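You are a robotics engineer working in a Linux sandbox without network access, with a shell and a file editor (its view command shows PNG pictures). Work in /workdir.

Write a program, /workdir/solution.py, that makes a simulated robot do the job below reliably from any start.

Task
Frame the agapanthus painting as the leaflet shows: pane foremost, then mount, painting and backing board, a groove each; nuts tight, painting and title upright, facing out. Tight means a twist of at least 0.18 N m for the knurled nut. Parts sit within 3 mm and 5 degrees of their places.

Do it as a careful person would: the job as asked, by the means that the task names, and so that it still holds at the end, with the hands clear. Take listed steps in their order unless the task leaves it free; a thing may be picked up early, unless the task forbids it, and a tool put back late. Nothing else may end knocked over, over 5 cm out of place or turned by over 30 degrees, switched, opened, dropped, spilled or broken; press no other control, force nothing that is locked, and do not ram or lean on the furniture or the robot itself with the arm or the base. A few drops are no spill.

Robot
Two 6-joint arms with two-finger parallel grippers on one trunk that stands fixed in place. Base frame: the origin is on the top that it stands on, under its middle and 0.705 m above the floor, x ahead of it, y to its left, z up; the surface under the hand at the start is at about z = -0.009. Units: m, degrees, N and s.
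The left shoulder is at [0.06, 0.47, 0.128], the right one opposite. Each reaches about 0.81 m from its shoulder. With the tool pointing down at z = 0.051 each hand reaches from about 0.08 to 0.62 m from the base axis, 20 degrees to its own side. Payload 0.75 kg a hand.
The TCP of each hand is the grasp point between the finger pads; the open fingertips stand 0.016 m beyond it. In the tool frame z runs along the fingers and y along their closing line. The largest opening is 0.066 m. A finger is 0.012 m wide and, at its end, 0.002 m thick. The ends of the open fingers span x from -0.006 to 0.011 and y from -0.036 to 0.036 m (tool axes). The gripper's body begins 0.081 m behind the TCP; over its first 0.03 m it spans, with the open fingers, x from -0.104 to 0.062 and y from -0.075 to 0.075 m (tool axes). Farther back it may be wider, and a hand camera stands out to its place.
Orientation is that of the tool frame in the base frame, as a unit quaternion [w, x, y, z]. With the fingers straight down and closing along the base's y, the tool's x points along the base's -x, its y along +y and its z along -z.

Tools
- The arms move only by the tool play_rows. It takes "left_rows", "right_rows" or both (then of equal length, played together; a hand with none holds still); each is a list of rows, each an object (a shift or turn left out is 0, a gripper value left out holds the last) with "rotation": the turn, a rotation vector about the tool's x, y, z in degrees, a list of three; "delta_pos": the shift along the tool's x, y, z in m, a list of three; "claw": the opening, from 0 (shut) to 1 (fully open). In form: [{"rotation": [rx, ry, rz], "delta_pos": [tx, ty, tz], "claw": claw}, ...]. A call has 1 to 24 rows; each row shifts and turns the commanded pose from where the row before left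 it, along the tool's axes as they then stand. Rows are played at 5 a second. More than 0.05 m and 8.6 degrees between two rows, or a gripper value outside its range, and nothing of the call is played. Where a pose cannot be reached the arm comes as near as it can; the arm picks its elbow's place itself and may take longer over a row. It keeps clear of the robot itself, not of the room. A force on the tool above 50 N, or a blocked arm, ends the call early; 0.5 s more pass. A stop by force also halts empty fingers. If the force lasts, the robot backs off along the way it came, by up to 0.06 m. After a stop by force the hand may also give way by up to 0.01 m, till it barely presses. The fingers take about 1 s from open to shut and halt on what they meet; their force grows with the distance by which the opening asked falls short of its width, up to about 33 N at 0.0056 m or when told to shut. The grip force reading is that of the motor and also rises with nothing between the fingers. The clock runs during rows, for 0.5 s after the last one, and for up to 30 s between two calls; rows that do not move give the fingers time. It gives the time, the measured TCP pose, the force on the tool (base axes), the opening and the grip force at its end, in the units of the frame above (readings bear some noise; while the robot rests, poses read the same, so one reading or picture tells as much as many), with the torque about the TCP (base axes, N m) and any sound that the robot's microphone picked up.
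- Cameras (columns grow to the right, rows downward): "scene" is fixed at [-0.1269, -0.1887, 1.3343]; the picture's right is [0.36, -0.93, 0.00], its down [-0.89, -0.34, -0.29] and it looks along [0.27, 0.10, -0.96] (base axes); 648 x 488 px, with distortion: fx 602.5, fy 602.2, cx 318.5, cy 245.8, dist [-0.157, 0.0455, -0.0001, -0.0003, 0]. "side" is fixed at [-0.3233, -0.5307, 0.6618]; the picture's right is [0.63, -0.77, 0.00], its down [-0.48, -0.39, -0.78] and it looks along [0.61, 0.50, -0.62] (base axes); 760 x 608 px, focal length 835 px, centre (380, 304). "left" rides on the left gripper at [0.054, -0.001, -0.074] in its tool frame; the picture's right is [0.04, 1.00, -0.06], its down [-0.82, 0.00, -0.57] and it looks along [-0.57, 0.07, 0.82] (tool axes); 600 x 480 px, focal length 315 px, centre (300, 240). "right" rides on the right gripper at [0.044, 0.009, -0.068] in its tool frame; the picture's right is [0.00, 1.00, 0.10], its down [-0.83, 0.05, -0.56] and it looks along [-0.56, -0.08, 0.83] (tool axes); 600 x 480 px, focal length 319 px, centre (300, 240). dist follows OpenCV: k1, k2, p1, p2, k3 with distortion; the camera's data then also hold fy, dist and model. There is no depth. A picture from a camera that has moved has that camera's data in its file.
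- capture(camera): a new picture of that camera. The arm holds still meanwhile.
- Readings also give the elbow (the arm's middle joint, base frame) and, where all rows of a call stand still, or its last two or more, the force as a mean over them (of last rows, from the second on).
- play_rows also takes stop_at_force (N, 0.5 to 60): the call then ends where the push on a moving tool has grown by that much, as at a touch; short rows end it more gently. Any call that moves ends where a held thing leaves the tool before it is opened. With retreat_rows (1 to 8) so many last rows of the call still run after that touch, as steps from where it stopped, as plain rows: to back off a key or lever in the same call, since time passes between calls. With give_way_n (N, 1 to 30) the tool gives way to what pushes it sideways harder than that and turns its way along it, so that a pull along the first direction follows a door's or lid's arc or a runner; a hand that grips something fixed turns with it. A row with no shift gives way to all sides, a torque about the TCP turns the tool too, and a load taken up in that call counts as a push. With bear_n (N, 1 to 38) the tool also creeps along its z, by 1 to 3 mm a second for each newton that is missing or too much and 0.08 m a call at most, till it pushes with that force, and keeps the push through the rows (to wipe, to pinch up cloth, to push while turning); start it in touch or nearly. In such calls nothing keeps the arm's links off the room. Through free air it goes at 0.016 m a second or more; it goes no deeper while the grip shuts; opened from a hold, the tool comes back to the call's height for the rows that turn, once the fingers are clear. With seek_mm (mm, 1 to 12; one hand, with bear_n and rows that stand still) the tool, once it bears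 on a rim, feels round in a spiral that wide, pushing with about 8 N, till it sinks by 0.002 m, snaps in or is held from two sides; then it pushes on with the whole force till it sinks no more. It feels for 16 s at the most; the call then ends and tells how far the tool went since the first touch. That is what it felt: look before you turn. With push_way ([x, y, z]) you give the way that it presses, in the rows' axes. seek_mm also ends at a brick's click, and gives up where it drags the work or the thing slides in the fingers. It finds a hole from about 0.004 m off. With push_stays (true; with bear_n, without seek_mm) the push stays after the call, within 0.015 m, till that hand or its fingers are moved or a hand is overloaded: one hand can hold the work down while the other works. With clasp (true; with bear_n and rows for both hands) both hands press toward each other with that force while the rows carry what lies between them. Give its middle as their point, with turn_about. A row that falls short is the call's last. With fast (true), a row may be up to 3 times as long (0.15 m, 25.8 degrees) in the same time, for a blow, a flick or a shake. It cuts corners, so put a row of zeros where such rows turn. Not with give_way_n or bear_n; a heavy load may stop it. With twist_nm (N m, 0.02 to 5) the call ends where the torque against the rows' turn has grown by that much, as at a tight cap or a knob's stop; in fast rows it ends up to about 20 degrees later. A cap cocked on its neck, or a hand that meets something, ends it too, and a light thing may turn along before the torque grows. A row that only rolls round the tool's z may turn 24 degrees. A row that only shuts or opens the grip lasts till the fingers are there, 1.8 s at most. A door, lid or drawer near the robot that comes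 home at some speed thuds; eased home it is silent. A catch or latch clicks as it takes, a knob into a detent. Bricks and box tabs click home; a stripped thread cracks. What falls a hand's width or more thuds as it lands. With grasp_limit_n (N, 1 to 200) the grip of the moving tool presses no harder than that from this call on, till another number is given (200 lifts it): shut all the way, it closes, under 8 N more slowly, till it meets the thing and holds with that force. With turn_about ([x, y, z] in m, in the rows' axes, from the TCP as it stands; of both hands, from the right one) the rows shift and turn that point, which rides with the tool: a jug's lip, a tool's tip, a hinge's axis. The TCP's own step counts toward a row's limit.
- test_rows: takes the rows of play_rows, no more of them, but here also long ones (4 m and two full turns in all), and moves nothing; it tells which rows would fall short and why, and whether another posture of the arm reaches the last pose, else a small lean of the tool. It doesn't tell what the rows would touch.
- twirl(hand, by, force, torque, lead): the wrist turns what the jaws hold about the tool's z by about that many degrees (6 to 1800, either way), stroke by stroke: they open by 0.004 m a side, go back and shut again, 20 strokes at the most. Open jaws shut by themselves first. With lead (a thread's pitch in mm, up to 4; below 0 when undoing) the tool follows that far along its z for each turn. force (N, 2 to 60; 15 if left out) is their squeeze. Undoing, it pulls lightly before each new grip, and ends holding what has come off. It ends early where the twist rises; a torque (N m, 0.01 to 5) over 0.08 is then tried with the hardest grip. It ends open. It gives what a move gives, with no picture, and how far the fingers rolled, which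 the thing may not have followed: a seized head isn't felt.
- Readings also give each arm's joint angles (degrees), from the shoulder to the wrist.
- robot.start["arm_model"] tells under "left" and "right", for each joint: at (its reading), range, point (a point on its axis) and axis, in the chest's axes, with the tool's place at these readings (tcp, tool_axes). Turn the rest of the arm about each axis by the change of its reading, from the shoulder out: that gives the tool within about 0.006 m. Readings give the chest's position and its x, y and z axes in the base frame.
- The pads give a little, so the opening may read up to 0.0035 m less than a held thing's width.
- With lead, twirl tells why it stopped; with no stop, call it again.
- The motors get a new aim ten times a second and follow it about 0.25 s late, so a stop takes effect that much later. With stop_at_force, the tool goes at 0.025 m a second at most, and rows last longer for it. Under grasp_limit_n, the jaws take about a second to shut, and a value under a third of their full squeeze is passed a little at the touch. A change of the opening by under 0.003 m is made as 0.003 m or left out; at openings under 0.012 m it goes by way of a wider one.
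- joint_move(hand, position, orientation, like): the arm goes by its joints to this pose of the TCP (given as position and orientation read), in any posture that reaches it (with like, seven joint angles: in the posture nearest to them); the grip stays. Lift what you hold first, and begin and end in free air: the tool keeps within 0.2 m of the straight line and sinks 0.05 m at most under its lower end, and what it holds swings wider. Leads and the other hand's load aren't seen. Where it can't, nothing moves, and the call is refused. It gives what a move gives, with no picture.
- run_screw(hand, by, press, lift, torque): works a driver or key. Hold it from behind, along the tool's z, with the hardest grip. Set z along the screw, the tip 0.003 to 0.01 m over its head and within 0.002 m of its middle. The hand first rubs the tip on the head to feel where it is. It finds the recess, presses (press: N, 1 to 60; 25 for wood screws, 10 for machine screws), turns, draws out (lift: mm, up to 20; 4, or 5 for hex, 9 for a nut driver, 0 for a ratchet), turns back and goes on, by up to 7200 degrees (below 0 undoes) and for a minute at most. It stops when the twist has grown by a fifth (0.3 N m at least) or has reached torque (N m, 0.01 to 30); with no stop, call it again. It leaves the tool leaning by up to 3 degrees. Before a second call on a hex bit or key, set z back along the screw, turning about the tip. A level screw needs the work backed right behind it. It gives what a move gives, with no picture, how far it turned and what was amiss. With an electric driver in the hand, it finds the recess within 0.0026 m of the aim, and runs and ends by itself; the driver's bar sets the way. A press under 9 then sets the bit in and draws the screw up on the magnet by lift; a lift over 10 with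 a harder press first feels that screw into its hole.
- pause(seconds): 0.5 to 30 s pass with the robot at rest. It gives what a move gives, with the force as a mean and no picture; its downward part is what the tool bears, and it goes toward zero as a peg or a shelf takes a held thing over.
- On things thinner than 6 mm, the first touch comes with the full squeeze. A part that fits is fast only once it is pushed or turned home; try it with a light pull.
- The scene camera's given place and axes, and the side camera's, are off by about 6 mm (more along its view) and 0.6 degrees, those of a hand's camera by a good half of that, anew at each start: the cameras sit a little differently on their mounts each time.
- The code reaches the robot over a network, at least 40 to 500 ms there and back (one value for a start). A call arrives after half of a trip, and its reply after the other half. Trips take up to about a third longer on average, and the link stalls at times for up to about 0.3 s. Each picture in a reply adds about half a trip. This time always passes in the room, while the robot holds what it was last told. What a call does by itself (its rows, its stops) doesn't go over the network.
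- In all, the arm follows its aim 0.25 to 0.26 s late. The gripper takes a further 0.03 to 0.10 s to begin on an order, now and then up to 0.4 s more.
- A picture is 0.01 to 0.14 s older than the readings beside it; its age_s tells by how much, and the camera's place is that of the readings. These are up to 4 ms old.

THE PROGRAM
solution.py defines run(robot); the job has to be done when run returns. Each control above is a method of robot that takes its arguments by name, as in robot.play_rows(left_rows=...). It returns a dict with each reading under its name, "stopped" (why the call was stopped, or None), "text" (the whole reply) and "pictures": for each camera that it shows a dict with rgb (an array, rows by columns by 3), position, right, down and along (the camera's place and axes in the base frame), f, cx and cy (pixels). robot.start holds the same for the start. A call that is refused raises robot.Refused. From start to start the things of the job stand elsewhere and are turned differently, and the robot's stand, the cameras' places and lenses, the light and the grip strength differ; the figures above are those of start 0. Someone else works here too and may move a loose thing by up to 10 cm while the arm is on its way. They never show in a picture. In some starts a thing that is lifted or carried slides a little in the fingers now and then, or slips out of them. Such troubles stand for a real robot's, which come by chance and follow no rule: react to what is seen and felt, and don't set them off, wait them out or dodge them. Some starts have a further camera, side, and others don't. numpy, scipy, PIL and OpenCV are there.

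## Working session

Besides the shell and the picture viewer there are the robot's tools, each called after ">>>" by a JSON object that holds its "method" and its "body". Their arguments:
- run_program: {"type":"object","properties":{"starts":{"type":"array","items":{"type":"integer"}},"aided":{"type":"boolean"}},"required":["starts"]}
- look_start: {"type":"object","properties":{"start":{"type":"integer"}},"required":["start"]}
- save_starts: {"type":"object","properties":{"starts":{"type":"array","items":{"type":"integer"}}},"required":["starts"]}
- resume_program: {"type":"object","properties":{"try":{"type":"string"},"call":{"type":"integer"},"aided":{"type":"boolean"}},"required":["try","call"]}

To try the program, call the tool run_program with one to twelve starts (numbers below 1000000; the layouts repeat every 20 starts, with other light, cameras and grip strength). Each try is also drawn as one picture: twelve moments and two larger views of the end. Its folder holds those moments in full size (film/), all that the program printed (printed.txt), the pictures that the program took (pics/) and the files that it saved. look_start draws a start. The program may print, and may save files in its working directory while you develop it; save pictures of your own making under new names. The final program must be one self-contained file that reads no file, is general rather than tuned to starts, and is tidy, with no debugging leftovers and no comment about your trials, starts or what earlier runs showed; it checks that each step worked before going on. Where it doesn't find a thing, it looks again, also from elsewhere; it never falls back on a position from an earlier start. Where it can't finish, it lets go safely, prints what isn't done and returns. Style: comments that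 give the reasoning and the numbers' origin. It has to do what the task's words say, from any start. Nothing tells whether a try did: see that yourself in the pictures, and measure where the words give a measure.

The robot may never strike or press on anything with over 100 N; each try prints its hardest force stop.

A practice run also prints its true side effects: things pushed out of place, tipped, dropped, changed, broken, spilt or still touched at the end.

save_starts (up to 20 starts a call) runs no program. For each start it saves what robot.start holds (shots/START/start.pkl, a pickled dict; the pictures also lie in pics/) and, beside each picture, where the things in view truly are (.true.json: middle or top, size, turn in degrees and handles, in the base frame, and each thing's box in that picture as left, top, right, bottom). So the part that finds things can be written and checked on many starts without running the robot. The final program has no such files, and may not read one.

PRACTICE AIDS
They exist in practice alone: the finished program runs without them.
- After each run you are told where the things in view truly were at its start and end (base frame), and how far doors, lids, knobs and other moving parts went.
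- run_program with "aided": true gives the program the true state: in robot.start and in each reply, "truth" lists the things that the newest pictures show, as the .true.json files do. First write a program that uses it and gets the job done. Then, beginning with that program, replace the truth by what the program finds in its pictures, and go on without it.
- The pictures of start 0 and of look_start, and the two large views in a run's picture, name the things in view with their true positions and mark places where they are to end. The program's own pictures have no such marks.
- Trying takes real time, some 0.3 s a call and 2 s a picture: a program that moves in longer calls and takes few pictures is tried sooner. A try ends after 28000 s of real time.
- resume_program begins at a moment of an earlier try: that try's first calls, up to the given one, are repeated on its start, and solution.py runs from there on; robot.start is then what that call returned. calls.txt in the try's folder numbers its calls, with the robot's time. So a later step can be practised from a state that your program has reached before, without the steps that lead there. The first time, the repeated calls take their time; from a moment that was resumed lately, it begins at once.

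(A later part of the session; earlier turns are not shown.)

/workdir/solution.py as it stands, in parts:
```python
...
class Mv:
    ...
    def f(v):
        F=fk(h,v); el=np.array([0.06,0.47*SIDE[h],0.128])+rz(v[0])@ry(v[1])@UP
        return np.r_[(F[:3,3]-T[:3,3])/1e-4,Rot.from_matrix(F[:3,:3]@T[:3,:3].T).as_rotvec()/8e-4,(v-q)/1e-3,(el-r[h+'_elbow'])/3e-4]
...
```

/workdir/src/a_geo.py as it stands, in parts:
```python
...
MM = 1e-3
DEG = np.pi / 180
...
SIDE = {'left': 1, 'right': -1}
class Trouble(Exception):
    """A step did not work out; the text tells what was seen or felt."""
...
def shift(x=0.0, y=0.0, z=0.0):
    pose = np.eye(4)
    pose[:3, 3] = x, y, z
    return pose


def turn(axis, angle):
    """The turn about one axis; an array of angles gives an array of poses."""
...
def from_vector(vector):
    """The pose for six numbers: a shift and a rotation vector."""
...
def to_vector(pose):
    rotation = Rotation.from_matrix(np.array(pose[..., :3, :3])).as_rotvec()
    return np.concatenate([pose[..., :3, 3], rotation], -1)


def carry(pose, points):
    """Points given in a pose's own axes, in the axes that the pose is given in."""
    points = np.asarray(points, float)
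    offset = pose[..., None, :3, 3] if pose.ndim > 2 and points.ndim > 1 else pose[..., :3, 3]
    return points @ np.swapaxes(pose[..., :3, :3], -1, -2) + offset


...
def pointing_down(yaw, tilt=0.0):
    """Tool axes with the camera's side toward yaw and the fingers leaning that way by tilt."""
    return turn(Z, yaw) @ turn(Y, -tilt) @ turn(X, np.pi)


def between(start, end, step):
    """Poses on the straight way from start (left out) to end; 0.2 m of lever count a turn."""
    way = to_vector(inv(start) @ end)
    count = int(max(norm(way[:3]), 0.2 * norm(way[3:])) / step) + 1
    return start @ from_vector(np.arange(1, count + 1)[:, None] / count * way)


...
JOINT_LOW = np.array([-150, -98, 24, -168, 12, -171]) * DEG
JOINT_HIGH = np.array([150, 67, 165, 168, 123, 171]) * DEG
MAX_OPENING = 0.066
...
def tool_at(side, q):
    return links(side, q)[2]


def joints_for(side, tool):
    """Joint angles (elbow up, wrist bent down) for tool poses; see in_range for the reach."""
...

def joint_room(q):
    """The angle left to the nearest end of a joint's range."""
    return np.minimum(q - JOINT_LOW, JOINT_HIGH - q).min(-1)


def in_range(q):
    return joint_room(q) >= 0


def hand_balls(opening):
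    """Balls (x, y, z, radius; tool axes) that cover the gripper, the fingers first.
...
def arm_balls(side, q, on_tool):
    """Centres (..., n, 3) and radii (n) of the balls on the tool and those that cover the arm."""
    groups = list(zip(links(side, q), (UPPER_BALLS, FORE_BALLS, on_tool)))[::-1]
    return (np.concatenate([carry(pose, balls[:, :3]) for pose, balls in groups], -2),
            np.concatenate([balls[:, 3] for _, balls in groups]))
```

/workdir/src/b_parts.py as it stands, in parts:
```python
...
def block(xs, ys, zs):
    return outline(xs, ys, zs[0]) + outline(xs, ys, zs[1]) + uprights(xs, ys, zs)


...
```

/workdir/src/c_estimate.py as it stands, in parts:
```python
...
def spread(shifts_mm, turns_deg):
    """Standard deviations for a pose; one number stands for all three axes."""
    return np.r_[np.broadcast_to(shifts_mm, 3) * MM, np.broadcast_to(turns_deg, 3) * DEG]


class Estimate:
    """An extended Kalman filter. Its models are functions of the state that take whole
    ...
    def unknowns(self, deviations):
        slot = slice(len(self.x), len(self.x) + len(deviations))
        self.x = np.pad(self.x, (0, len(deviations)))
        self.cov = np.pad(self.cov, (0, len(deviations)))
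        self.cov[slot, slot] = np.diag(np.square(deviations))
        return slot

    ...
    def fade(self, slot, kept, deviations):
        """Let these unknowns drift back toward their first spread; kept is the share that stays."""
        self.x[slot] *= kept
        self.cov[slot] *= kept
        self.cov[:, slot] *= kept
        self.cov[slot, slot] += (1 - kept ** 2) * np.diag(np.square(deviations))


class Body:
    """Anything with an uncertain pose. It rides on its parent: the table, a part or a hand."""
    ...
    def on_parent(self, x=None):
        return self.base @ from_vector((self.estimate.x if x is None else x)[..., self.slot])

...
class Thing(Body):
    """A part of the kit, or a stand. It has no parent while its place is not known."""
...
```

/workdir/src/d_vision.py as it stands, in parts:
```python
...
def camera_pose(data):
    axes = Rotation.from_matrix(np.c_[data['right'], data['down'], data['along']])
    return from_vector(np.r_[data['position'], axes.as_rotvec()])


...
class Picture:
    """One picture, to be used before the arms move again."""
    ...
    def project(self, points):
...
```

```bash
cd /workdir && python3 - <<'E'
s=open('src/a_geo.py').read()
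old=s[s.index('def joint_room(q):'):s.index('def in_range')]
new='''def joint_room(q):
    """The angle left to the nearest end of a joint's range, or till the block on the back
    of the hand (42 degrees off its axis, seen from the wrist) comes down on the forearm."""
    apart = np.arccos(-np.cos(42 * DEG) * np.cos(q[..., 4])
                      - np.sin(42 * DEG) * np.sin(q[..., 4]) * np.cos(q[..., 5]))
    return np.minimum(np.minimum(q - JOINT_LOW, JOINT_HIGH - q).min(-1), apart - 30 * DEG)


'''
open('src/a_geo.py','w').write(s.replace(old,new))
E
cat > src/e_arm.py <<'E'


# ----------------------------------------------------------------------------------- arms

# Friction and sag: a joint's reading less its command, after it has moved up or down its range.
LAG = {1: np.array([-0.15, 0.0, -0.05, -0.25, -0.2, -0.2]) * DEG,
       -1: np.array([0.15, 1.95, 0.75, 0.25, 0.25, 0.2]) * DEG}
SCATTER = np.array([0.1, 0.13, 0.13, 0.2, 0.2, 0.2]) * DEG      # of where a moved joint sticks
TRAVEL_GAP = 25 * MM        # a fast move strays by up to 10 mm and cuts its corners
ROW_SHIFT, ROW_TURN = 0.026, 5 * DEG    # leaves room in a row's limit for the change of LAG
WOBBLE = spread(0.25, 0.06)             # what the arm's error model leaves unexplained


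class Room:
    """Boxes and balls to keep clear of, above the table."""

    def __init__(self, boxes, balls, floor):
        self.into = inv(np.array([pose for pose, _ in boxes]))
        self.halves = np.array([half for _, half in boxes])
        self.balls, self.floor = balls, floor

    def gap(self, centres, radii):
        """The least clearance of a set of balls (..., n, 3)."""
        flat = centres.reshape(-1, 3)
        least = flat[:, Z] - self.floor
        for into, half in zip(self.into, self.halves):
            outside = np.maximum(np.abs(carry(into, flat)) - half, 0)
            least = np.minimum(least, np.sqrt(np.einsum('ij,ij->i', outside, outside)))
        for others, sizes in self.balls:
            squares = (flat ** 2).sum(1)[:, None] - 2 * flat @ others.T + (others ** 2).sum(1)
            least = np.minimum(least, (np.sqrt(np.maximum(squares, 0)) - sizes).min(1))
        return (least.reshape(centres.shape[:-1]) - radii).min(-1)


class Arm:
    """One arm. q holds its joint angles as read; poses are the true ones, as estimated."""

    def __init__(self, bench, side):
        self.bench, self.side, self.estimate = bench, side, bench.estimate
        start = bench.robot.start
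        self.signs = np.where([1, 0, 0, 1, 0, 1], -SIDE[side], 1)
        self.foot = Body(self.estimate, deviations=spread(3, 0.5))
        self.offset_slot = self.estimate.unknowns(np.array([0.4, 0.6, 0.8, 2.2, 1.5, 2.2]) * DEG)
        self.sag_slot = self.estimate.unknowns(np.array([0.3, 0.5, 0.2]) * DEG)
        self.wobble_slot = self.estimate.unknowns(WOBBLE)
        self.q = self.joints_read(start)
        self.read(start)
        mount = inv(tool_at(side, self.q)) @ camera_pose(start['pictures'][side])
        self.camera = Body(self.estimate, self, mount, spread(4, 0.35))
        self.lag = {way: lag.copy() for way, lag in LAG.items()}
        self.lose_command()

    def joints_read(self, reply):
        """The angles are given to 0.1 degrees; the tool's position pins them down further."""
        q = np.delete(reply[self.side + '_joint angles'], 2) * DEG * self.signs
        axes = Rotation.from_quat(np.roll(reply[self.side + '_orientation'], -1))
        given = from_vector(np.r_[reply[self.side + '_position'], axes.as_rotvec()])
        trials = tool_at(self.side, q + 1e-3 * np.vstack([np.zeros(6), np.eye(6)]))
        misses = to_vector(inv(given) @ trials) / spread(0.1, 0.05)
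        slopes = (misses[1:] - misses[0]).T
        return q - 1e-3 * np.linalg.solve(np.eye(6) + slopes.T @ slopes, slopes.T @ misses[0])

    def read(self, reply):
        q = self.joints_read(reply)
        self.estimate.fade(self.wobble_slot, np.exp(-norm(q - self.q) / (30 * DEG)), WOBBLE)
        self.q, self.opening = q, reply[self.side + '_gripper_width']

    def lose_command(self):
        """After a stop, the robot's next row starts from about where the arm is."""
        self.command, self.command_known = self.q.copy(), False

    def regain_command(self):
        """Rows are relative, so an error in their start would grow with the way. This names
        the start outright, without moving; it is for free air only."""
        if self.command_known:
            return
        q = self.q - (LAG[1] + LAG[-1]) / 2
        tool = tool_at(self.side, q)
        try:
            reply = self.bench.call(
                'joint_move', hand=self.side, position=tool[:3, 3].tolist(),
                orientation=np.roll(Rotation.from_matrix(tool[:3, :3]).as_quat(), 1).tolist(),
                like=np.insert(q * self.signs / DEG, 2, 0).tolist())
        except self.bench.robot.Refused:
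            return
        if not reply['stopped']:
            self.command, self.command_known = q, True
            self.lag = {way: lag.copy() for way, lag in LAG.items()}

    # The error model: each joint's zero is off, and three joints give under their load.

    def joint_errors(self, q, x):
        fore = np.sin(q[..., 1] + q[..., 2])
        hand = np.sin(q[..., 1] + q[..., 2] + q[..., 4])
        loads = np.stack([0.6 * np.sin(q[..., 1] + 0.2) + 0.4 * fore, fore, hand], -1)
        return x[..., self.offset_slot] + (x[..., self.sag_slot] * loads) @ np.eye(6)[[1, 2, 4]]

    def pose_at(self, q, x=None):
        x = self.estimate.x if x is None else x
        return (self.foot.pose(x) @ tool_at(self.side, q + self.joint_errors(q, x))
                @ from_vector(x[..., self.wobble_slot]))

    def pose(self, x=None):
        return self.pose_at(self.q, x)

    def joints(self, tool):
        x = self.estimate.x
        wobble = from_vector(x[self.wobble_slot])
        q = joints_for(self.side, inv(self.foot.pose()) @ tool @ inv(wobble))
        return q - self.joint_errors(q - self.joint_errors(q, x), x)

    # Keeping clear.

    def load(self):
        return next((thing for thing in self.bench.things.values() if thing.parent is self), None)

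    def tool_balls(self, opening=None, load=None, in_hand=None):
        """Balls that cover the hand and what it holds, now or as given."""
        balls = hand_balls(self.opening if opening is None else opening)
        if opening is None and self.load():
            load, in_hand = self.load(), self.load().on_parent()
        if load:
            size = self.estimate.size()
            edges = np.array(block(*zip(load.shape.low * size, load.shape.high * size)))
            points = np.vstack([np.linspace(a, b, 2 + int(norm(a - b) / 0.02)) for a, b in edges])
            points = np.unique(points, axis=0)
            balls = np.vstack([balls, np.c_[carry(in_hand, points), np.full(len(points), MM)]])
        return balls

    def balls(self, q=None, on_tool=None):
        q = self.q if q is None else q
        centres, radii = arm_balls(self.side, q + self.joint_errors(q, self.estimate.x),
                                   self.tool_balls() if on_tool is None else on_tool)
        return carry(self.foot.pose(), centres), radii

    def gap(self, q, room, on_tool=None):
        return room.gap(*self.balls(q, on_tool))

    def route(self, goal):
        """Postures to pass on a clear way to goal, or None: straight, or by one or two detours."""
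        room, on_tool = self.bench.room(self), self.tool_balls()
        ends = np.array([self.q, goal])
        end_gaps, least_room = self.gap(ends, room, on_tool), min(joint_room(ends).min(), 0) - DEG
        levers = np.array([0.5, 0.5, 0.4, 0.25, 0.25, 0.12])

        def clear(q):
            # The ends may lie closer to things than the way between should come.
            near_ends = end_gaps - MM + 0.2 * norm((q[:, None] - ends) * levers, axis=2)
            return ((self.gap(q, room, on_tool) > np.minimum(TRAVEL_GAP, near_ends.min(1)))
                    & (joint_room(q) >= least_room))

        def free(a, b):
            way = np.linspace(a, b, 3 + int(np.abs(a - b) @ levers / 0.02))
            return clear(way[2::5]).all() and clear(way).all()

        if free(self.q, goal):
            return [goal]
        random = np.random.default_rng(0)
        vias = self.q + random.uniform(-0.2, 1.2, (1200, 1)).clip(0, 1) * (goal - self.q)
        vias += (random.normal([0, -0.7, 0, 0, 0, 0], 1, vias.shape) / levers
                 * random.uniform(0.02, 0.16, (len(vias), 1)))
        vias = vias[clear(vias)]
        vias = vias[norm((vias[:, None] - ends) * levers, axis=2).sum(1).argsort()]
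        from_start, to_goal = [], []
        for via in vias[::2]:
            first, second = free(self.q, via), free(via, goal)
            if first and second:
                return [via, goal]
            from_start += [via] * int(first)
            to_goal += [via] * int(second)
        pairs = itertools.product(from_start[:-16:-1], to_goal[:-16:-1])
        return next(([a, b, goal] for a, b in pairs if free(a, b)), None)

    # Moving.

    def send(self, commands, opening=None, **options):
        """Play joint commands as rows. Gives why the call was stopped, or None."""
        commands = np.vstack([self.command, commands, commands[-1:], commands[-1:]])  # to rest
        tools = tool_at(self.side, commands)
        rows = [{'delta_pos': step[:3].tolist(), 'rotation': (step[3:] / DEG).tolist()}
                for step in to_vector(inv(tools[:-1]) @ tools[1:]).round(9)]
        if opening is not None:
            rows[0]['claw'] = min(opening / MAX_OPENING, 1.0)
        for first in range(0, len(rows), 24):
            reply = self.bench.call('play_rows', **{self.side + '_rows': rows[first:first + 24]},
                                    **options)
            if reply['stopped']:
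                self.lose_command()
                return reply['stopped']
        self.command = commands[-1]
        return None

    def follow(self, path, learn=True, **options):
        """Pass through postures, leading each joint by its lag. A joint that is to stay is
        commanded to the middle of its friction band. In free air the lags are learnt anew."""
        path = np.atleast_2d(path)
        steps = np.diff(np.vstack([self.q, path]), axis=0)
        ways = np.sign(steps) * (np.abs(steps) > 1e-5)
        lags = (self.lag[1] * (1 + ways) + self.lag[-1] * (1 - ways)) / 2
        stopped = self.send(path - lags, **options)
        if learn and not stopped:
            miss = np.clip(self.q - path[-1], -DEG, DEG) * np.abs(ways[-1])
            for way in (1, -1):
                self.lag[way] += np.where(ways[-1] == way, 0.6, 0.2) * miss
        return stopped

    def glide(self, tool, step=12 * MM, **options):
        """Move the tool in a straight line, which the caller has checked."""
        path = self.joints(between(self.pose(), tool, step))
        if joint_room(path).min() < min(joint_room(self.q), 0) - 2.5 * DEG:
            raise Trouble(f'the {self.side} arm does not reach along a straight move')
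        return self.follow(path, **options)

    def travel(self, goal, opening=None):
        """Go to a posture through free air."""
        corners = self.route(goal)
        if corners is None:
            raise Trouble(f'the {self.side} arm finds no clear way')
        self.regain_command()
        path = [self.q]
        for corner in corners:
            tools = tool_at(self.side, np.linspace(path[-1], corner, 21))
            steps = to_vector(inv(tools[:-1]) @ tools[1:]) * 20
            count = max(norm(steps[:, :3], axis=1).max() / ROW_SHIFT,
                        norm(steps[:, 3:], axis=1).max() / ROW_TURN,
                        np.abs(corner - path[-1]).max() / (8 * DEG))
            shares = np.linspace(0, 1, int(count) + 2)[1:]
            shares = np.insert(shares, -1, 1 - shares[0] / 3)       # ease into each corner
            path += list(path[-1] + shares[:, None] * (corner - path[-1]))
        stopped = self.follow(path[1:], opening=opening)
        if stopped:
            raise Trouble(f'the {self.side} arm was stopped on its way: {stopped}')

    def settle(self, goal, tolerance, work=np.eye(4), tries=25):
        """Bring the pose work (on the tool) to goal, within a tolerance in goal's axes.

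        Each joint that is moved sticks again some way off, so only the fewest are moved that
        are expected to pay, again and again until the readings are right.
        """
        subsets = [np.array(chosen) for chosen in itertools.product((0, 1), repeat=6)][1:]
        for attempt in range(tries + 1):
            trials = self.pose_at(self.q + 1e-4 * np.vstack([np.zeros(6), np.eye(6)]))
            misses = to_vector(inv(goal) @ trials @ work) / tolerance
            miss, slopes = misses[0], (misses[1:] - misses[0]).T / 1e-4
            if np.abs(miss).max() < 1 + 0.5 * attempt / tries:
                return True
            if attempt == tries:
                return False
            steps = [-np.linalg.lstsq(slopes * chosen, miss, rcond=1e-9)[0] for chosen in subsets]
            costs = [(((miss + slopes @ step) ** 2 + 0.5 * (slopes * SCATTER) ** 2 @ chosen) ** 2).sum()
                     + 1e3 * (np.abs(miss + slopes @ step).max() > 0.8)
                     for step, chosen in zip(steps, subsets)]
            step = steps[np.argmin(costs)]
            count = 1 + int(np.abs(step).max() / DEG)
            stopped = self.follow(self.q + np.arange(1, count + 1)[:, None] / count * step)
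            if stopped:
                raise Trouble(f'the {self.side} arm was stopped while aiming: {stopped}')

    def grip(self, opening):
        """Move the fingers alone; they have arrived when this returns."""
        rows = [{'claw': min(opening / MAX_OPENING, 1.0)}, {}, {}]
        if self.bench.call('play_rows', **{self.side + '_rows': rows})['stopped']:
            self.lose_command()
E
cat > src/f_bench.py <<'E'


# ---------------------------------------------------------------------------------- bench

# The robot's own stand, as (middle, half size): the mast's foot, the mast, the arms' feet.
FIXTURES = [((0, 0, 0.04), (0.056, 0.056, 0.065)), ((-0.1, 0, 0.4), (0.125, 0.03, 0.3)),
            ((0.0, 0.47, 0.03), (0.145, 0.11, 0.05)), ((0.0, -0.47, 0.03), (0.145, 0.11, 0.05))]
# Beyond the table's far edge and its ends stand a wall and other furniture.
FIXTURES += [((0.95, 0, 0.5), (0.2, 1, 0.5)), ((0.3, 0.93, 0.3), (1, 0.2, 0.3)),
             ((0.3, -0.93, 0.3), (1, 0.2, 0.3))]


class Bench:
    """The robot, its cameras and all that is known of the things before it."""

    def __init__(self, robot):
        self.robot, self.estimate = robot, Estimate()
        self.table = Body(self.estimate, None, shift(z=-0.005), spread((0, 0, 6), 0))
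        self.things = {name: Thing(self.estimate, name) for name in SHAPES}
        self.frame = self.things['frame']
        self.arms = {side: Arm(self, side) for side in SIDE}
        self.cameras = {side: arm.camera for side, arm in self.arms.items()}
        self.cameras['scene'] = Body(self.estimate, None,
                                     camera_pose(robot.start['pictures']['scene']),
                                     spread((5, 5, 12), 0.5))
        self.leaflet = []       # boxes

    def call(self, control, **arguments):
        reply = getattr(self.robot, control)(**arguments)
        for arm in self.arms.values():
            arm.read(reply)
        return reply

    def other(self, arm):
        return next(other for other in self.arms.values() if other is not arm)

    def known(self):
        return [thing for thing in self.things.values() if thing.parent]

    def room(self, arm=None, without=()):
        """What stands in the way; for a given arm, the other arm too."""
        boxes = [(shift(*middle), half) for middle, half in FIXTURES] + self.leaflet
        for thing in self.known():
            if thing not in without and not isinstance(thing.parent, Arm):
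                pose = thing.pose()
                boxes += [(pose @ shift(*(low + high) / 2), (high - low) / 2)
                          for low, high in thing.shape.boxes * self.estimate.size()]
        return Room(boxes, [self.other(arm).balls()] if arm else [], self.table.pose()[Z, 3])

    def picture(self, camera):
        data = self.robot.capture(camera=camera)['pictures'][camera]
        balls = [np.concatenate(part) for part in zip(*(arm.balls() for arm in self.arms.values()))]
        return Picture(data, self.cameras[camera], balls)

    def park(self, arm, outward=25 * DEG):
        """Draw the arm in beside the work, out of the scene camera's and the other arm's way."""
        q = np.array([0, -32, 112, 0, 95, 0]) * DEG
        q[0] = SIDE[arm.side] * outward
        if np.abs(arm.q - q).max() > 3 * DEG:
            arm.travel(q)
E
cat > dev/t_park.py <<'E'


def run(robot):
    import pickle
    b = Bench(robot); log=[]
    for arm in b.arms.values():
        q=np.array([0,-32,112,0,95,0])*DEG; q[0]=arm.q[0]; q[5]=arm.q[5]
        arm.travel(q); b.park(arm)
    r=b.call('pause',seconds=0.5)
    c=robot.capture(camera='scene')
    print(r['left_position'],r['right_position'])
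    pickle.dump((robot.start,r,c),open('scene.pkl','wb'))
E
cat > dev/t0.py <<'E'
import pickle
exec(open('/workdir/solution.py').read())
np.set_printoptions(precision=3,suppress=True,linewidth=200)
for s in range(20):
    class R: start=pickle.load(open(f'/workdir/shots/{s}/start.pkl','rb'))
    b=Bench(R)
    for arm in b.arms.values():
        q=np.array([0,-32,112,0,95,0])*DEG; q[0]=arm.q[0]; q[5]=arm.q[5]
        T=tool_at(arm.side,np.linspace(arm.q,q,8))
        if s<4: print(s,arm.q/DEG,joint_room(arm.q)/DEG,T[:,2,3],T[-1,:3,3])
E
cat src/[a-f]_*.py dev/t_park.py > solution.py; python3 dev/t0.py
```

```text
0 [-63.982  47.511  15.31    0.055 118.114 -63.867] -8.689977170985765 [0.224 0.261 0.289 0.308 0.316 0.311 0.295 0.267] [0.15  0.286 0.267]
0 [  6.158 -21.186 101.177   0.023 100.499   6.135] 22.501344891788904 [0.282 0.28  0.278 0.277 0.274 0.272 0.27  0.267] [ 0.263 -0.448  0.267]
1 [-55.46   40.323  27.389   0.014 113.082 -55.431] 3.389128287226191 [0.232 0.264 0.287 0.303 0.308 0.305 0.291 0.267] [0.176 0.302 0.267]
1 [36.756 -9.306 90.861 -0.065 99.134 36.726] 23.865547631714218 [0.278 0.279 0.28  0.279 0.277 0.275 0.271 0.267] [ 0.224 -0.348  0.267]
2 [-53.689  26.813  52.192   0.026 101.856 -53.582] 21.144313000142247 [0.226 0.251 0.269 0.282 0.288 0.287 0.28  0.267] [0.181 0.305 0.267]
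2 [33.102  3.309 86.17  -0.027 91.261 33.058] 31.73850895860815 [0.227 0.24  0.25  0.258 0.264 0.267 0.268 0.267] [ 0.231 -0.358  0.267]
3 [-0.178 -3.989 99.247  0.101 85.473 -0.041] 37.527177428744295 [0.204 0.218 0.229 0.24  0.249 0.256 0.262 0.267] [0.264 0.469 0.267]
3 [ 35.125 -18.005  82.606   0.018 115.81   35.119] 7.189630011443252 [0.361 0.349 0.336 0.323 0.31  0.296 0.282 0.267] [ 0.227 -0.352  0.267]
```

```bash
cd /workdir && cat > dev/t1.py <<'E'
import pickle
exec(open('/workdir/solution.py').read())
ims=[]
for s in range(20):
    class R:
        start=pickle.load(open(f'/workdir/shots/{s}/start.pkl','rb'))
        def capture(camera): return R.start
    b=Bench(R); p=b.picture('scene')
    g=np.stack(np.broadcast_arrays(np.arange(.8,-.08,-.0025)[:,None],np.arange(.5,-.5,-.0025)[None],0.012),-1)
    u=p.project(carry(inv(p.camera.pose()),g)).astype('f')
    im=cv2.remap(p.rgb[:,:,::-1].copy(),u,None,cv2.INTER_CUBIC); cv2.putText(im,str(s),(5,20),0,.7,(0,0,255),2); ims.append(im)
cv2.imwrite('v/m.png',np.vstack([np.hstack(ims[i:i+5]) for i in range(0,20,5)]))
E
python3 dev/t1.py
```

```text
(no output)
```

View /workdir/v/m.png

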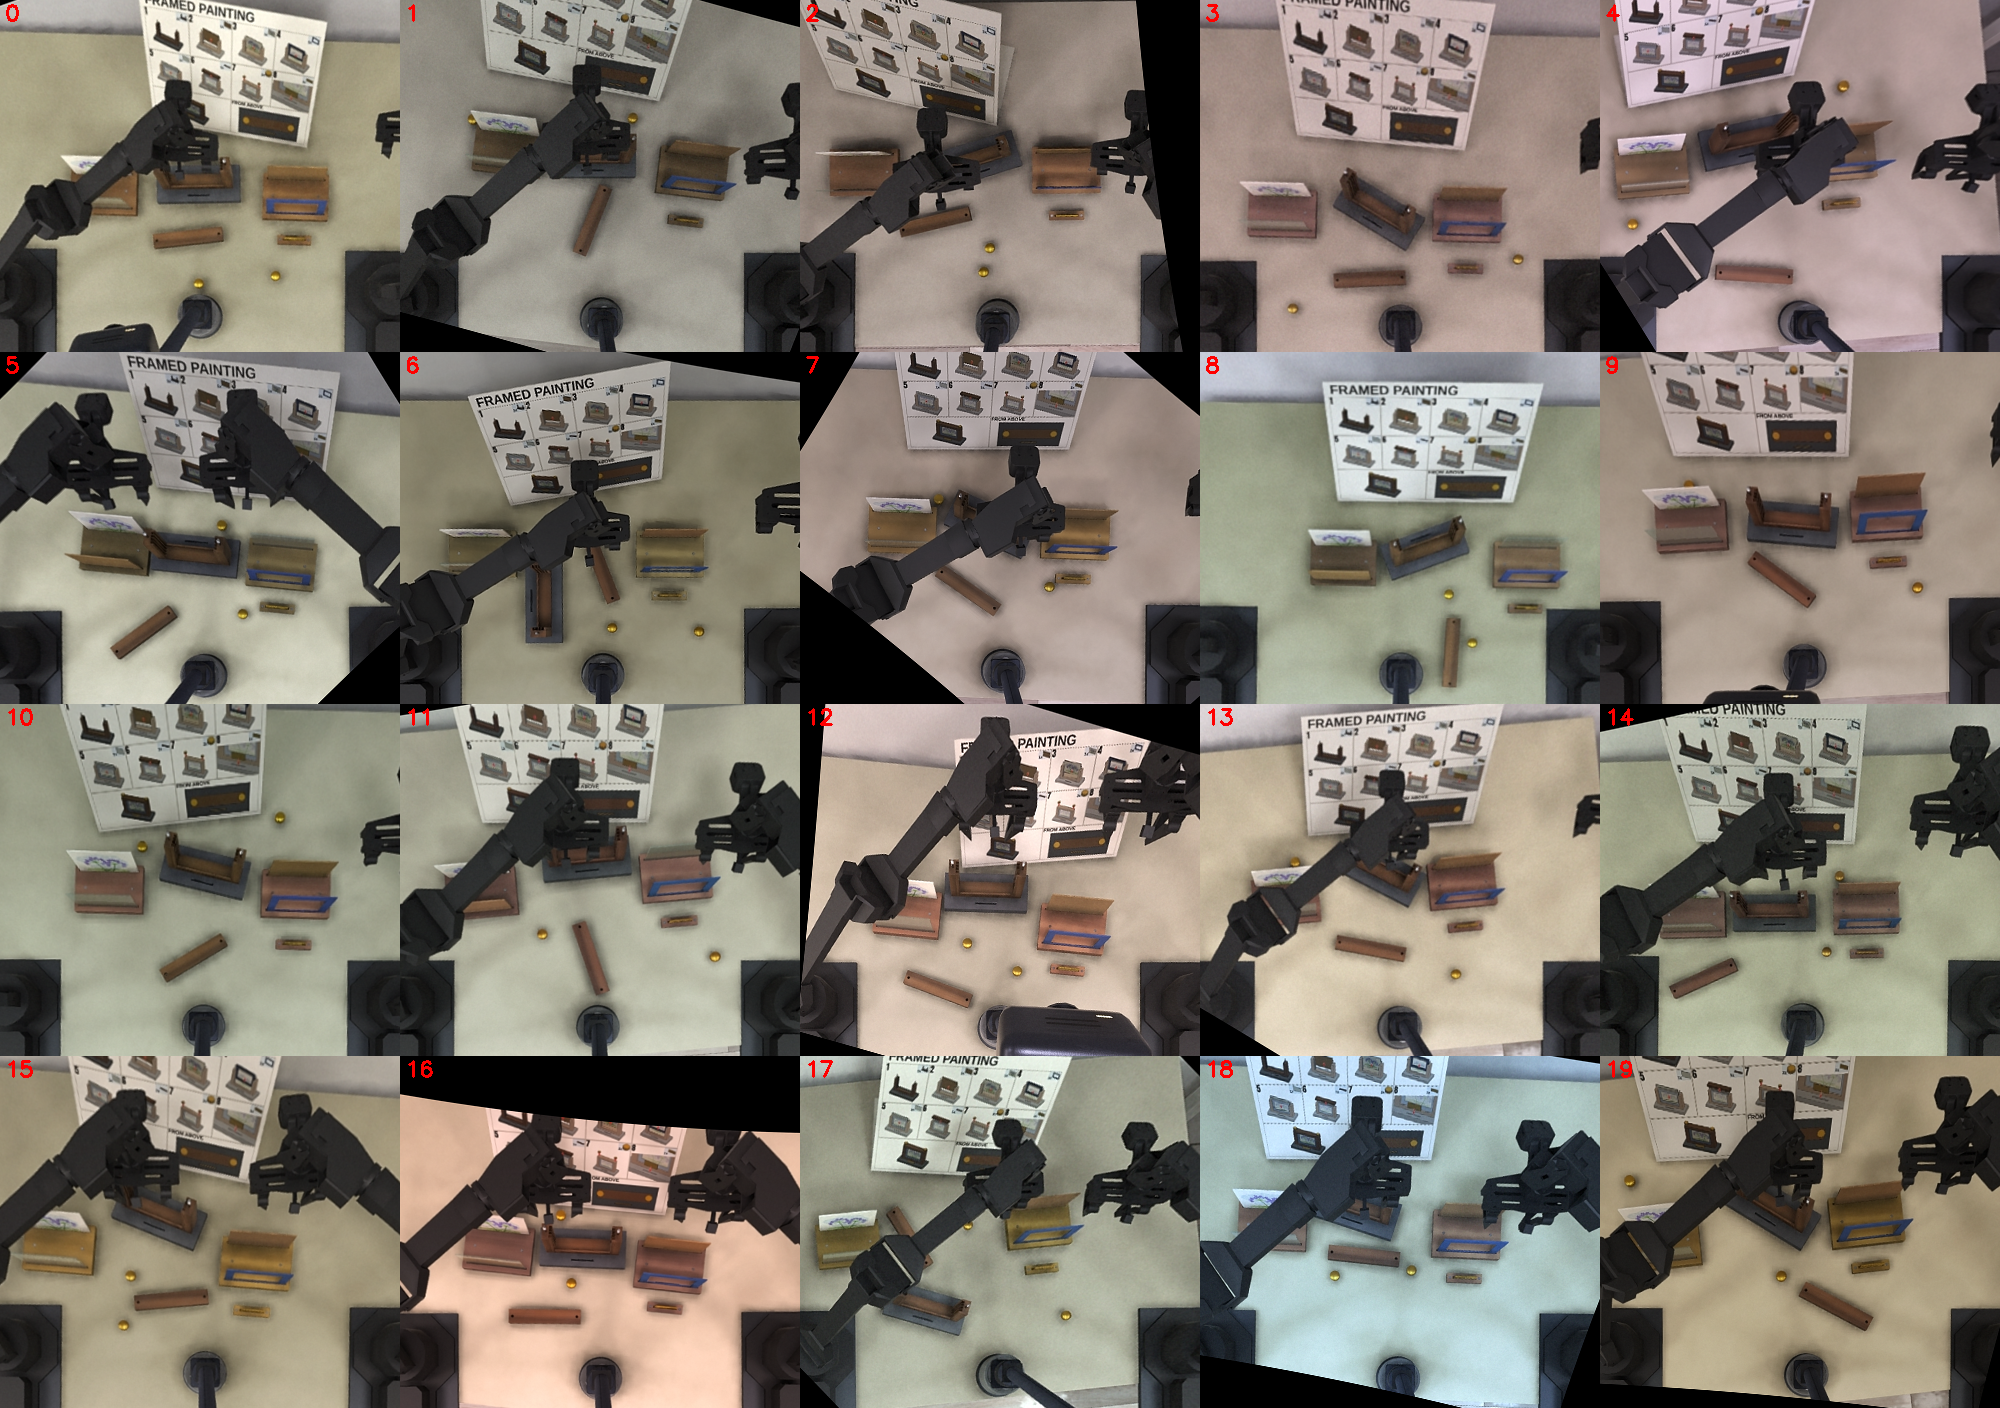

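```bash
cd /workdir && cat >> src/f_bench.py <<'E'

    def viewpoints(self, arm, target, distances, room=None):
        """Clear postures in which the hand's camera has target above its fingers."""
        random, count = np.random.default_rng(0), 2500
        tools = (pointing_down(random.uniform(-180, 180, count) * DEG,
                               random.uniform(-45, 85, count) * DEG)
                 @ turn(X, random.normal(0, 20 * DEG, count)))
        ahead = random.uniform(*distances, (count, 1)) * [0, -0.2, 0.98]
        camera = tools @ arm.camera.on_parent()
        tools[:, :3, 3] = target - camera[:, :3, 3] - np.einsum('nij,nj->ni', camera[:, :3, :3], ahead)
        postures = arm.joints(tools)
        postures = postures[joint_room(postures) > 3 * DEG]
        return postures[arm.gap(postures, room or self.room(arm)) > TRAVEL_GAP + 5 * MM]
E
cat > dev/rec.py <<'E'


import pickle, time
class Rec:
    def __init__(s, robot):
        s.r = robot; s.start = robot.start; s.Refused = robot.Refused
        s.f = open('rec.pkl', 'wb'); pickle.dump(('start', {}, robot.start), s.f); s.n = 0; s.last = robot.start
    def __getattr__(s, name):
        def call(**kw):
            out = getattr(s.r, name)(**kw); s.n += 1; s.last = out
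            pickle.dump((name, kw, out), s.f); s.f.flush()
            return out
        return call
E
cat > dev/t_park.py <<'E'


def run(robot):
    robot=Rec(robot); b = Bench(robot); rng=np.random.default_rng(1); log=[]
    f0=Arm.follow
    def follow(self,path,**kw):
        q=self.q.copy(); r=f0(self,path,**kw); p=np.vstack([q,path]); log.append((self.side,p[-2],p[-1],self.command.copy(),self.q.copy())); return r
    Arm.follow=follow
    for arm in b.arms.values():
        q=np.array([0,-32,112,0,95,0])*DEG; q[0]=arm.q[0]; q[5]=arm.q[5]
        arm.travel(q); b.park(arm)
    robot.capture(camera='scene')
    b.leaflet=[(shift(.3,0,.05),(.3,.5,.13)),(shift(.6,0,.1),(.15,.5,.19))]
    for arm in b.arms.values():
        for y in (0.2,0.1,0.05,0.0):
            v=b.viewpoints(arm,np.array([.32,y*SIDE[arm.side]+.03,.04]),(.25,.36))
            arm.travel(v[rng.integers(len(v))]); robot.capture(camera=arm.side)
        for i in range(4):
            T=shift(rng.uniform(.22,.3),rng.uniform(.05,.15)*SIDE[arm.side],.25)@pointing_down(-SIDE[arm.side]*90*DEG,35*DEG)
            arm.travel(arm.joints(T)); n=robot.n
            W=turn(Y,-35*DEG)@shift(z=.1)
            print(arm.settle(T@W,spread((.6,.6,1.5),(1,1,.4)),W),robot.n-n,end='; ')
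        b.park(arm)
    pickle.dump(log,open('lag.pkl','wb'))
E
cat src/[a-f]_*.py dev/rec.py dev/t_park.py > solution.py
cat > dev/fake.py <<'E'
"""kinematic stand-in, to catch plain bugs before a run"""
import pickle,sys,os
exec(open('/workdir/solution.py').read())
class Fake:
    class Refused(Exception): pass
    def __init__(s,k):
        s.start=pickle.load(open(f'/workdir/shots/{k}/start.pkl','rb')); s.r={**s.start,'stopped':None}
        s.T={h:from_vector(np.r_[s.r[h+'_position'],Rotation.from_quat(np.roll(s.r[h+'_orientation'],-1)).as_rotvec()]) for h in SIDE}
    def out(s):
        s.r=dict(s.r); s.r.pop('pictures',None)
        for h,T in s.T.items():
            s.r[h+'_position']=T[:3,3].tolist(); s.r[h+'_orientation']=np.roll(Rotation.from_matrix(T[:3,:3]).as_quat(),1).tolist()
            s.r[h+'_joint angles']=np.insert(joints_for(h,T)*np.where([1,0,0,1,0,1],-SIDE[h],1)/DEG,2,0).tolist()
        return s.r
    def play_rows(s,**kw):
        for h in SIDE:
            for r in kw.get(h+'_rows',[]):
                v=np.r_[r.get('delta_pos',[0,0,0]),np.array(r.get('rotation',[0,0,0]))*DEG]; assert norm(v[:3])<.05 and norm(v[3:])<8.6*DEG,v
                s.T[h]=s.T[h]@from_vector(v)
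        return s.out()
    def joint_move(s,hand,position,orientation,like):
        s.T[hand]=from_vector(np.r_[position,Rotation.from_quat(np.roll(orientation,-1)).as_rotvec()]); return s.out()
    def pause(s,seconds): return s.out()
    def capture(s,camera): return {'pictures':{camera:s.start['pictures'][camera]}}
os.chdir('/tmp'); run(Fake(int(sys.argv[1])))
E
time OMP_NUM_THREADS=1 python3 dev/fake.py 0
```

```text
Traceback (most recent call last):
  File "/workdir/dev/fake.py", line 25, in <module>
    os.chdir('/tmp'); run(Fake(int(sys.argv[1])))
                      ~~~^^^^^^^^^^^^^^^^^^^^^^^^
  File "<string>", line 1065, in run
  File "<string>", line 917, in travel
Trouble: the left arm finds no clear way

real	0m0.852s
user	0m0.776s
sys	0m0.068s
```

```bash
cd /workdir && wc -l src/* && sed -n 1062,1066p solution.py && cat > /tmp/dbg.py <<'E'
import sys; sys.argv=['x','0']
src=open('/workdir/dev/fake.py').read().replace("os.chdir('/tmp'); run(Fake(int(sys.argv[1])))","")
exec(src)
np.set_printoptions(precision=3,suppress=True,linewidth=200)
r0=Arm.route
def route(self,goal):
    t=time.time(); r=r0(self,goal); print(self.side,self.q/DEG,goal/DEG,self.gap(np.array([self.q,goal]),self.bench.room(self)),None if r is None else len(r),round(time.time()-t,2)); return r
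Arm.route=route
os.chdir('/tmp'); run(Fake(0))
E
OMP_NUM_THREADS=1 python3 /tmp/dbg.py 2>&1 | tail -20
```

```text
  178 src/a_geo.py
  144 src/b_parts.py
  130 src/c_estimate.py
  247 src/d_vision.py
  263 src/e_arm.py
   73 src/f_bench.py
 1035 total
    for arm in b.arms.values():
        for y in (0.2,0.1,0.05,0.0):
            v=b.viewpoints(arm,np.array([.32,y*SIDE[arm.side]+.03,.04]),(.25,.36))
            arm.travel(v[rng.integers(len(v))]); robot.capture(camera=arm.side)
        for i in range(4):
left [-63.982  47.511  15.31    0.055 118.114 -63.867] [-63.982 -32.    112.      0.     95.    -63.867] [0.098 0.076] 1 0.0
left [-63.982 -33.95  112.05   -0.25   94.75  -63.867] [ 25. -32. 112.   0.  95.   0.] [0.068 0.102] 1 0.0
right [  6.134 -21.214 101.199   0.05  100.471   6.143] [  6.134 -32.    112.      0.     95.      6.143] [0.134 0.122] 1 0.0
right [  6.134 -33.95  112.05   -0.25   94.75    6.143] [-25. -32. 112.   0.  95.   0.] [0.119 0.102] 1 0.0
left [ 25.15 -31.8  111.24   0.3   95.25   0.2 ] [-73.51    5.513  78.293  34.46  111.78   77.299] [0.022 0.042] None 0.47
Traceback (most recent call last):
  File "/tmp/dbg.py", line 9, in <module>
    os.chdir('/tmp'); run(Fake(0))
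                      ~~~^^^^^^^^^
  File "<string>", line 1065, in run
  File "<string>", line 917, in travel
Trouble: the left arm finds no clear way
```

```bash
cd /workdir && cat > /tmp/dbg.py <<'E'
import sys; sys.argv=['x','0']
src=open('/workdir/dev/fake.py').read().replace("os.chdir('/tmp'); run(Fake(int(sys.argv[1])))","")
src=src.replace("exec(open('/workdir/solution.py').read())","exec(open('/workdir/solution.py').read().replace('        pairs = itertools','        print(len(vias),len(from_start),len(to_goal)); w=np.linspace(self.q,goal,30); print(self.gap(w,room),joint_room(w))\\n        pairs = itertools'))")
exec(src)
np.set_printoptions(precision=3,suppress=True,linewidth=200)
os.chdir('/tmp'); run(Fake(0))
E
OMP_NUM_THREADS=1 python3 /tmp/dbg.py 2>&1 | head -8
```

```text
585 0 282
[0.022 0.024 0.025 0.027 0.028 0.03  0.031 0.032 0.033 0.034 0.035 0.036 0.037 0.038 0.039 0.04  0.04  0.041 0.041 0.042 0.042 0.043 0.043 0.043 0.043 0.043 0.043 0.043 0.043 0.042] [0.484 0.474 0.464 0.454 0.445 0.435 0.425 0.415 0.405 0.395 0.385 0.375 0.365 0.355 0.345 0.335 0.325 0.315 0.305 0.295 0.285 0.275 0.265 0.256 0.246 0.236 0.226 0.216 0.206 0.196]
Traceback (most recent call last):
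  File "/tmp/dbg.py", line 6, in <module>
    os.chdir('/tmp'); run(Fake(0))
                      ~~~^^^^^^^^^
  File "<string>", line 1066, in run
  File "<string>", line 918, in travel
```

```bash
cd /workdir && cat > dev/ed.py <<'E'
def sub(path,old,new,n=1):
    path='/workdir/'+path; s=open(path).read(); assert s.count(old)==n,(path,s.count(old),old[:60]); open(path,'w').write(s.replace(old,new))
def span(path,a,b,new):
    """replace from the start of a up to the start of b"""
    path='/workdir/'+path; s=open(path).read(); assert s.count(a)==1,(s.count(a),a); i=s.index(a); j=s.index(b,i+1) if b else len(s); open(path,'w').write(s[:i]+new+s[j:])
E
python3 - <<'E'
import sys; sys.path.insert(0,'/workdir/dev')
from ed import *
sub('src/e_arm.py','''    def gap(self, centres, radii):
        """The least clearance of a set of balls (..., n, 3)."""''','''    def gaps(self, centres, radii):
        """The clearance of each of these balls."""''')
sub('src/e_arm.py',"return (least.reshape(centres.shape[:-1]) - radii).min(-1)","return least.reshape(centres.shape[:-1]) - radii")
sub('src/e_arm.py',"return room.gap(*self.balls(q, on_tool))","return room.gaps(*self.balls(q, on_tool)).min(-1)")
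span('src/e_arm.py',"        end_gaps, least_room =","        def free(a, b):",'''        end_balls = self.balls(ends, on_tool)
        end_gaps, least_room = room.gaps(*end_balls), min(joint_room(ends).min(), 0) - DEG
        levers = np.array([0.5, 0.5, 0.4, 0.25, 0.25, 0.12])

        def clear(q):
            # At the ends a ball may be closer to things than it should come on the way.
            centres, radii = self.balls(q, on_tool)
            allowed = (end_gaps - 2 * MM + 0.15 * norm(centres[:, None] - end_balls[0], axis=3))
            enough = room.gaps(centres, radii) > np.minimum(TRAVEL_GAP, allowed.min(1))
            return enough.all(1) & (joint_room(q) >= least_room)

''')
E
cat src/[a-f]_*.py dev/rec.py dev/t_park.py > solution.py; time OMP_NUM_THREADS=1 python3 dev/fake.py 0
```

```text
True 3; True 0; True 0; True 0; True 3; True 0; True 0; True 0; 
real	0m0.759s
user	0m0.657s
sys	0m0.083s
```

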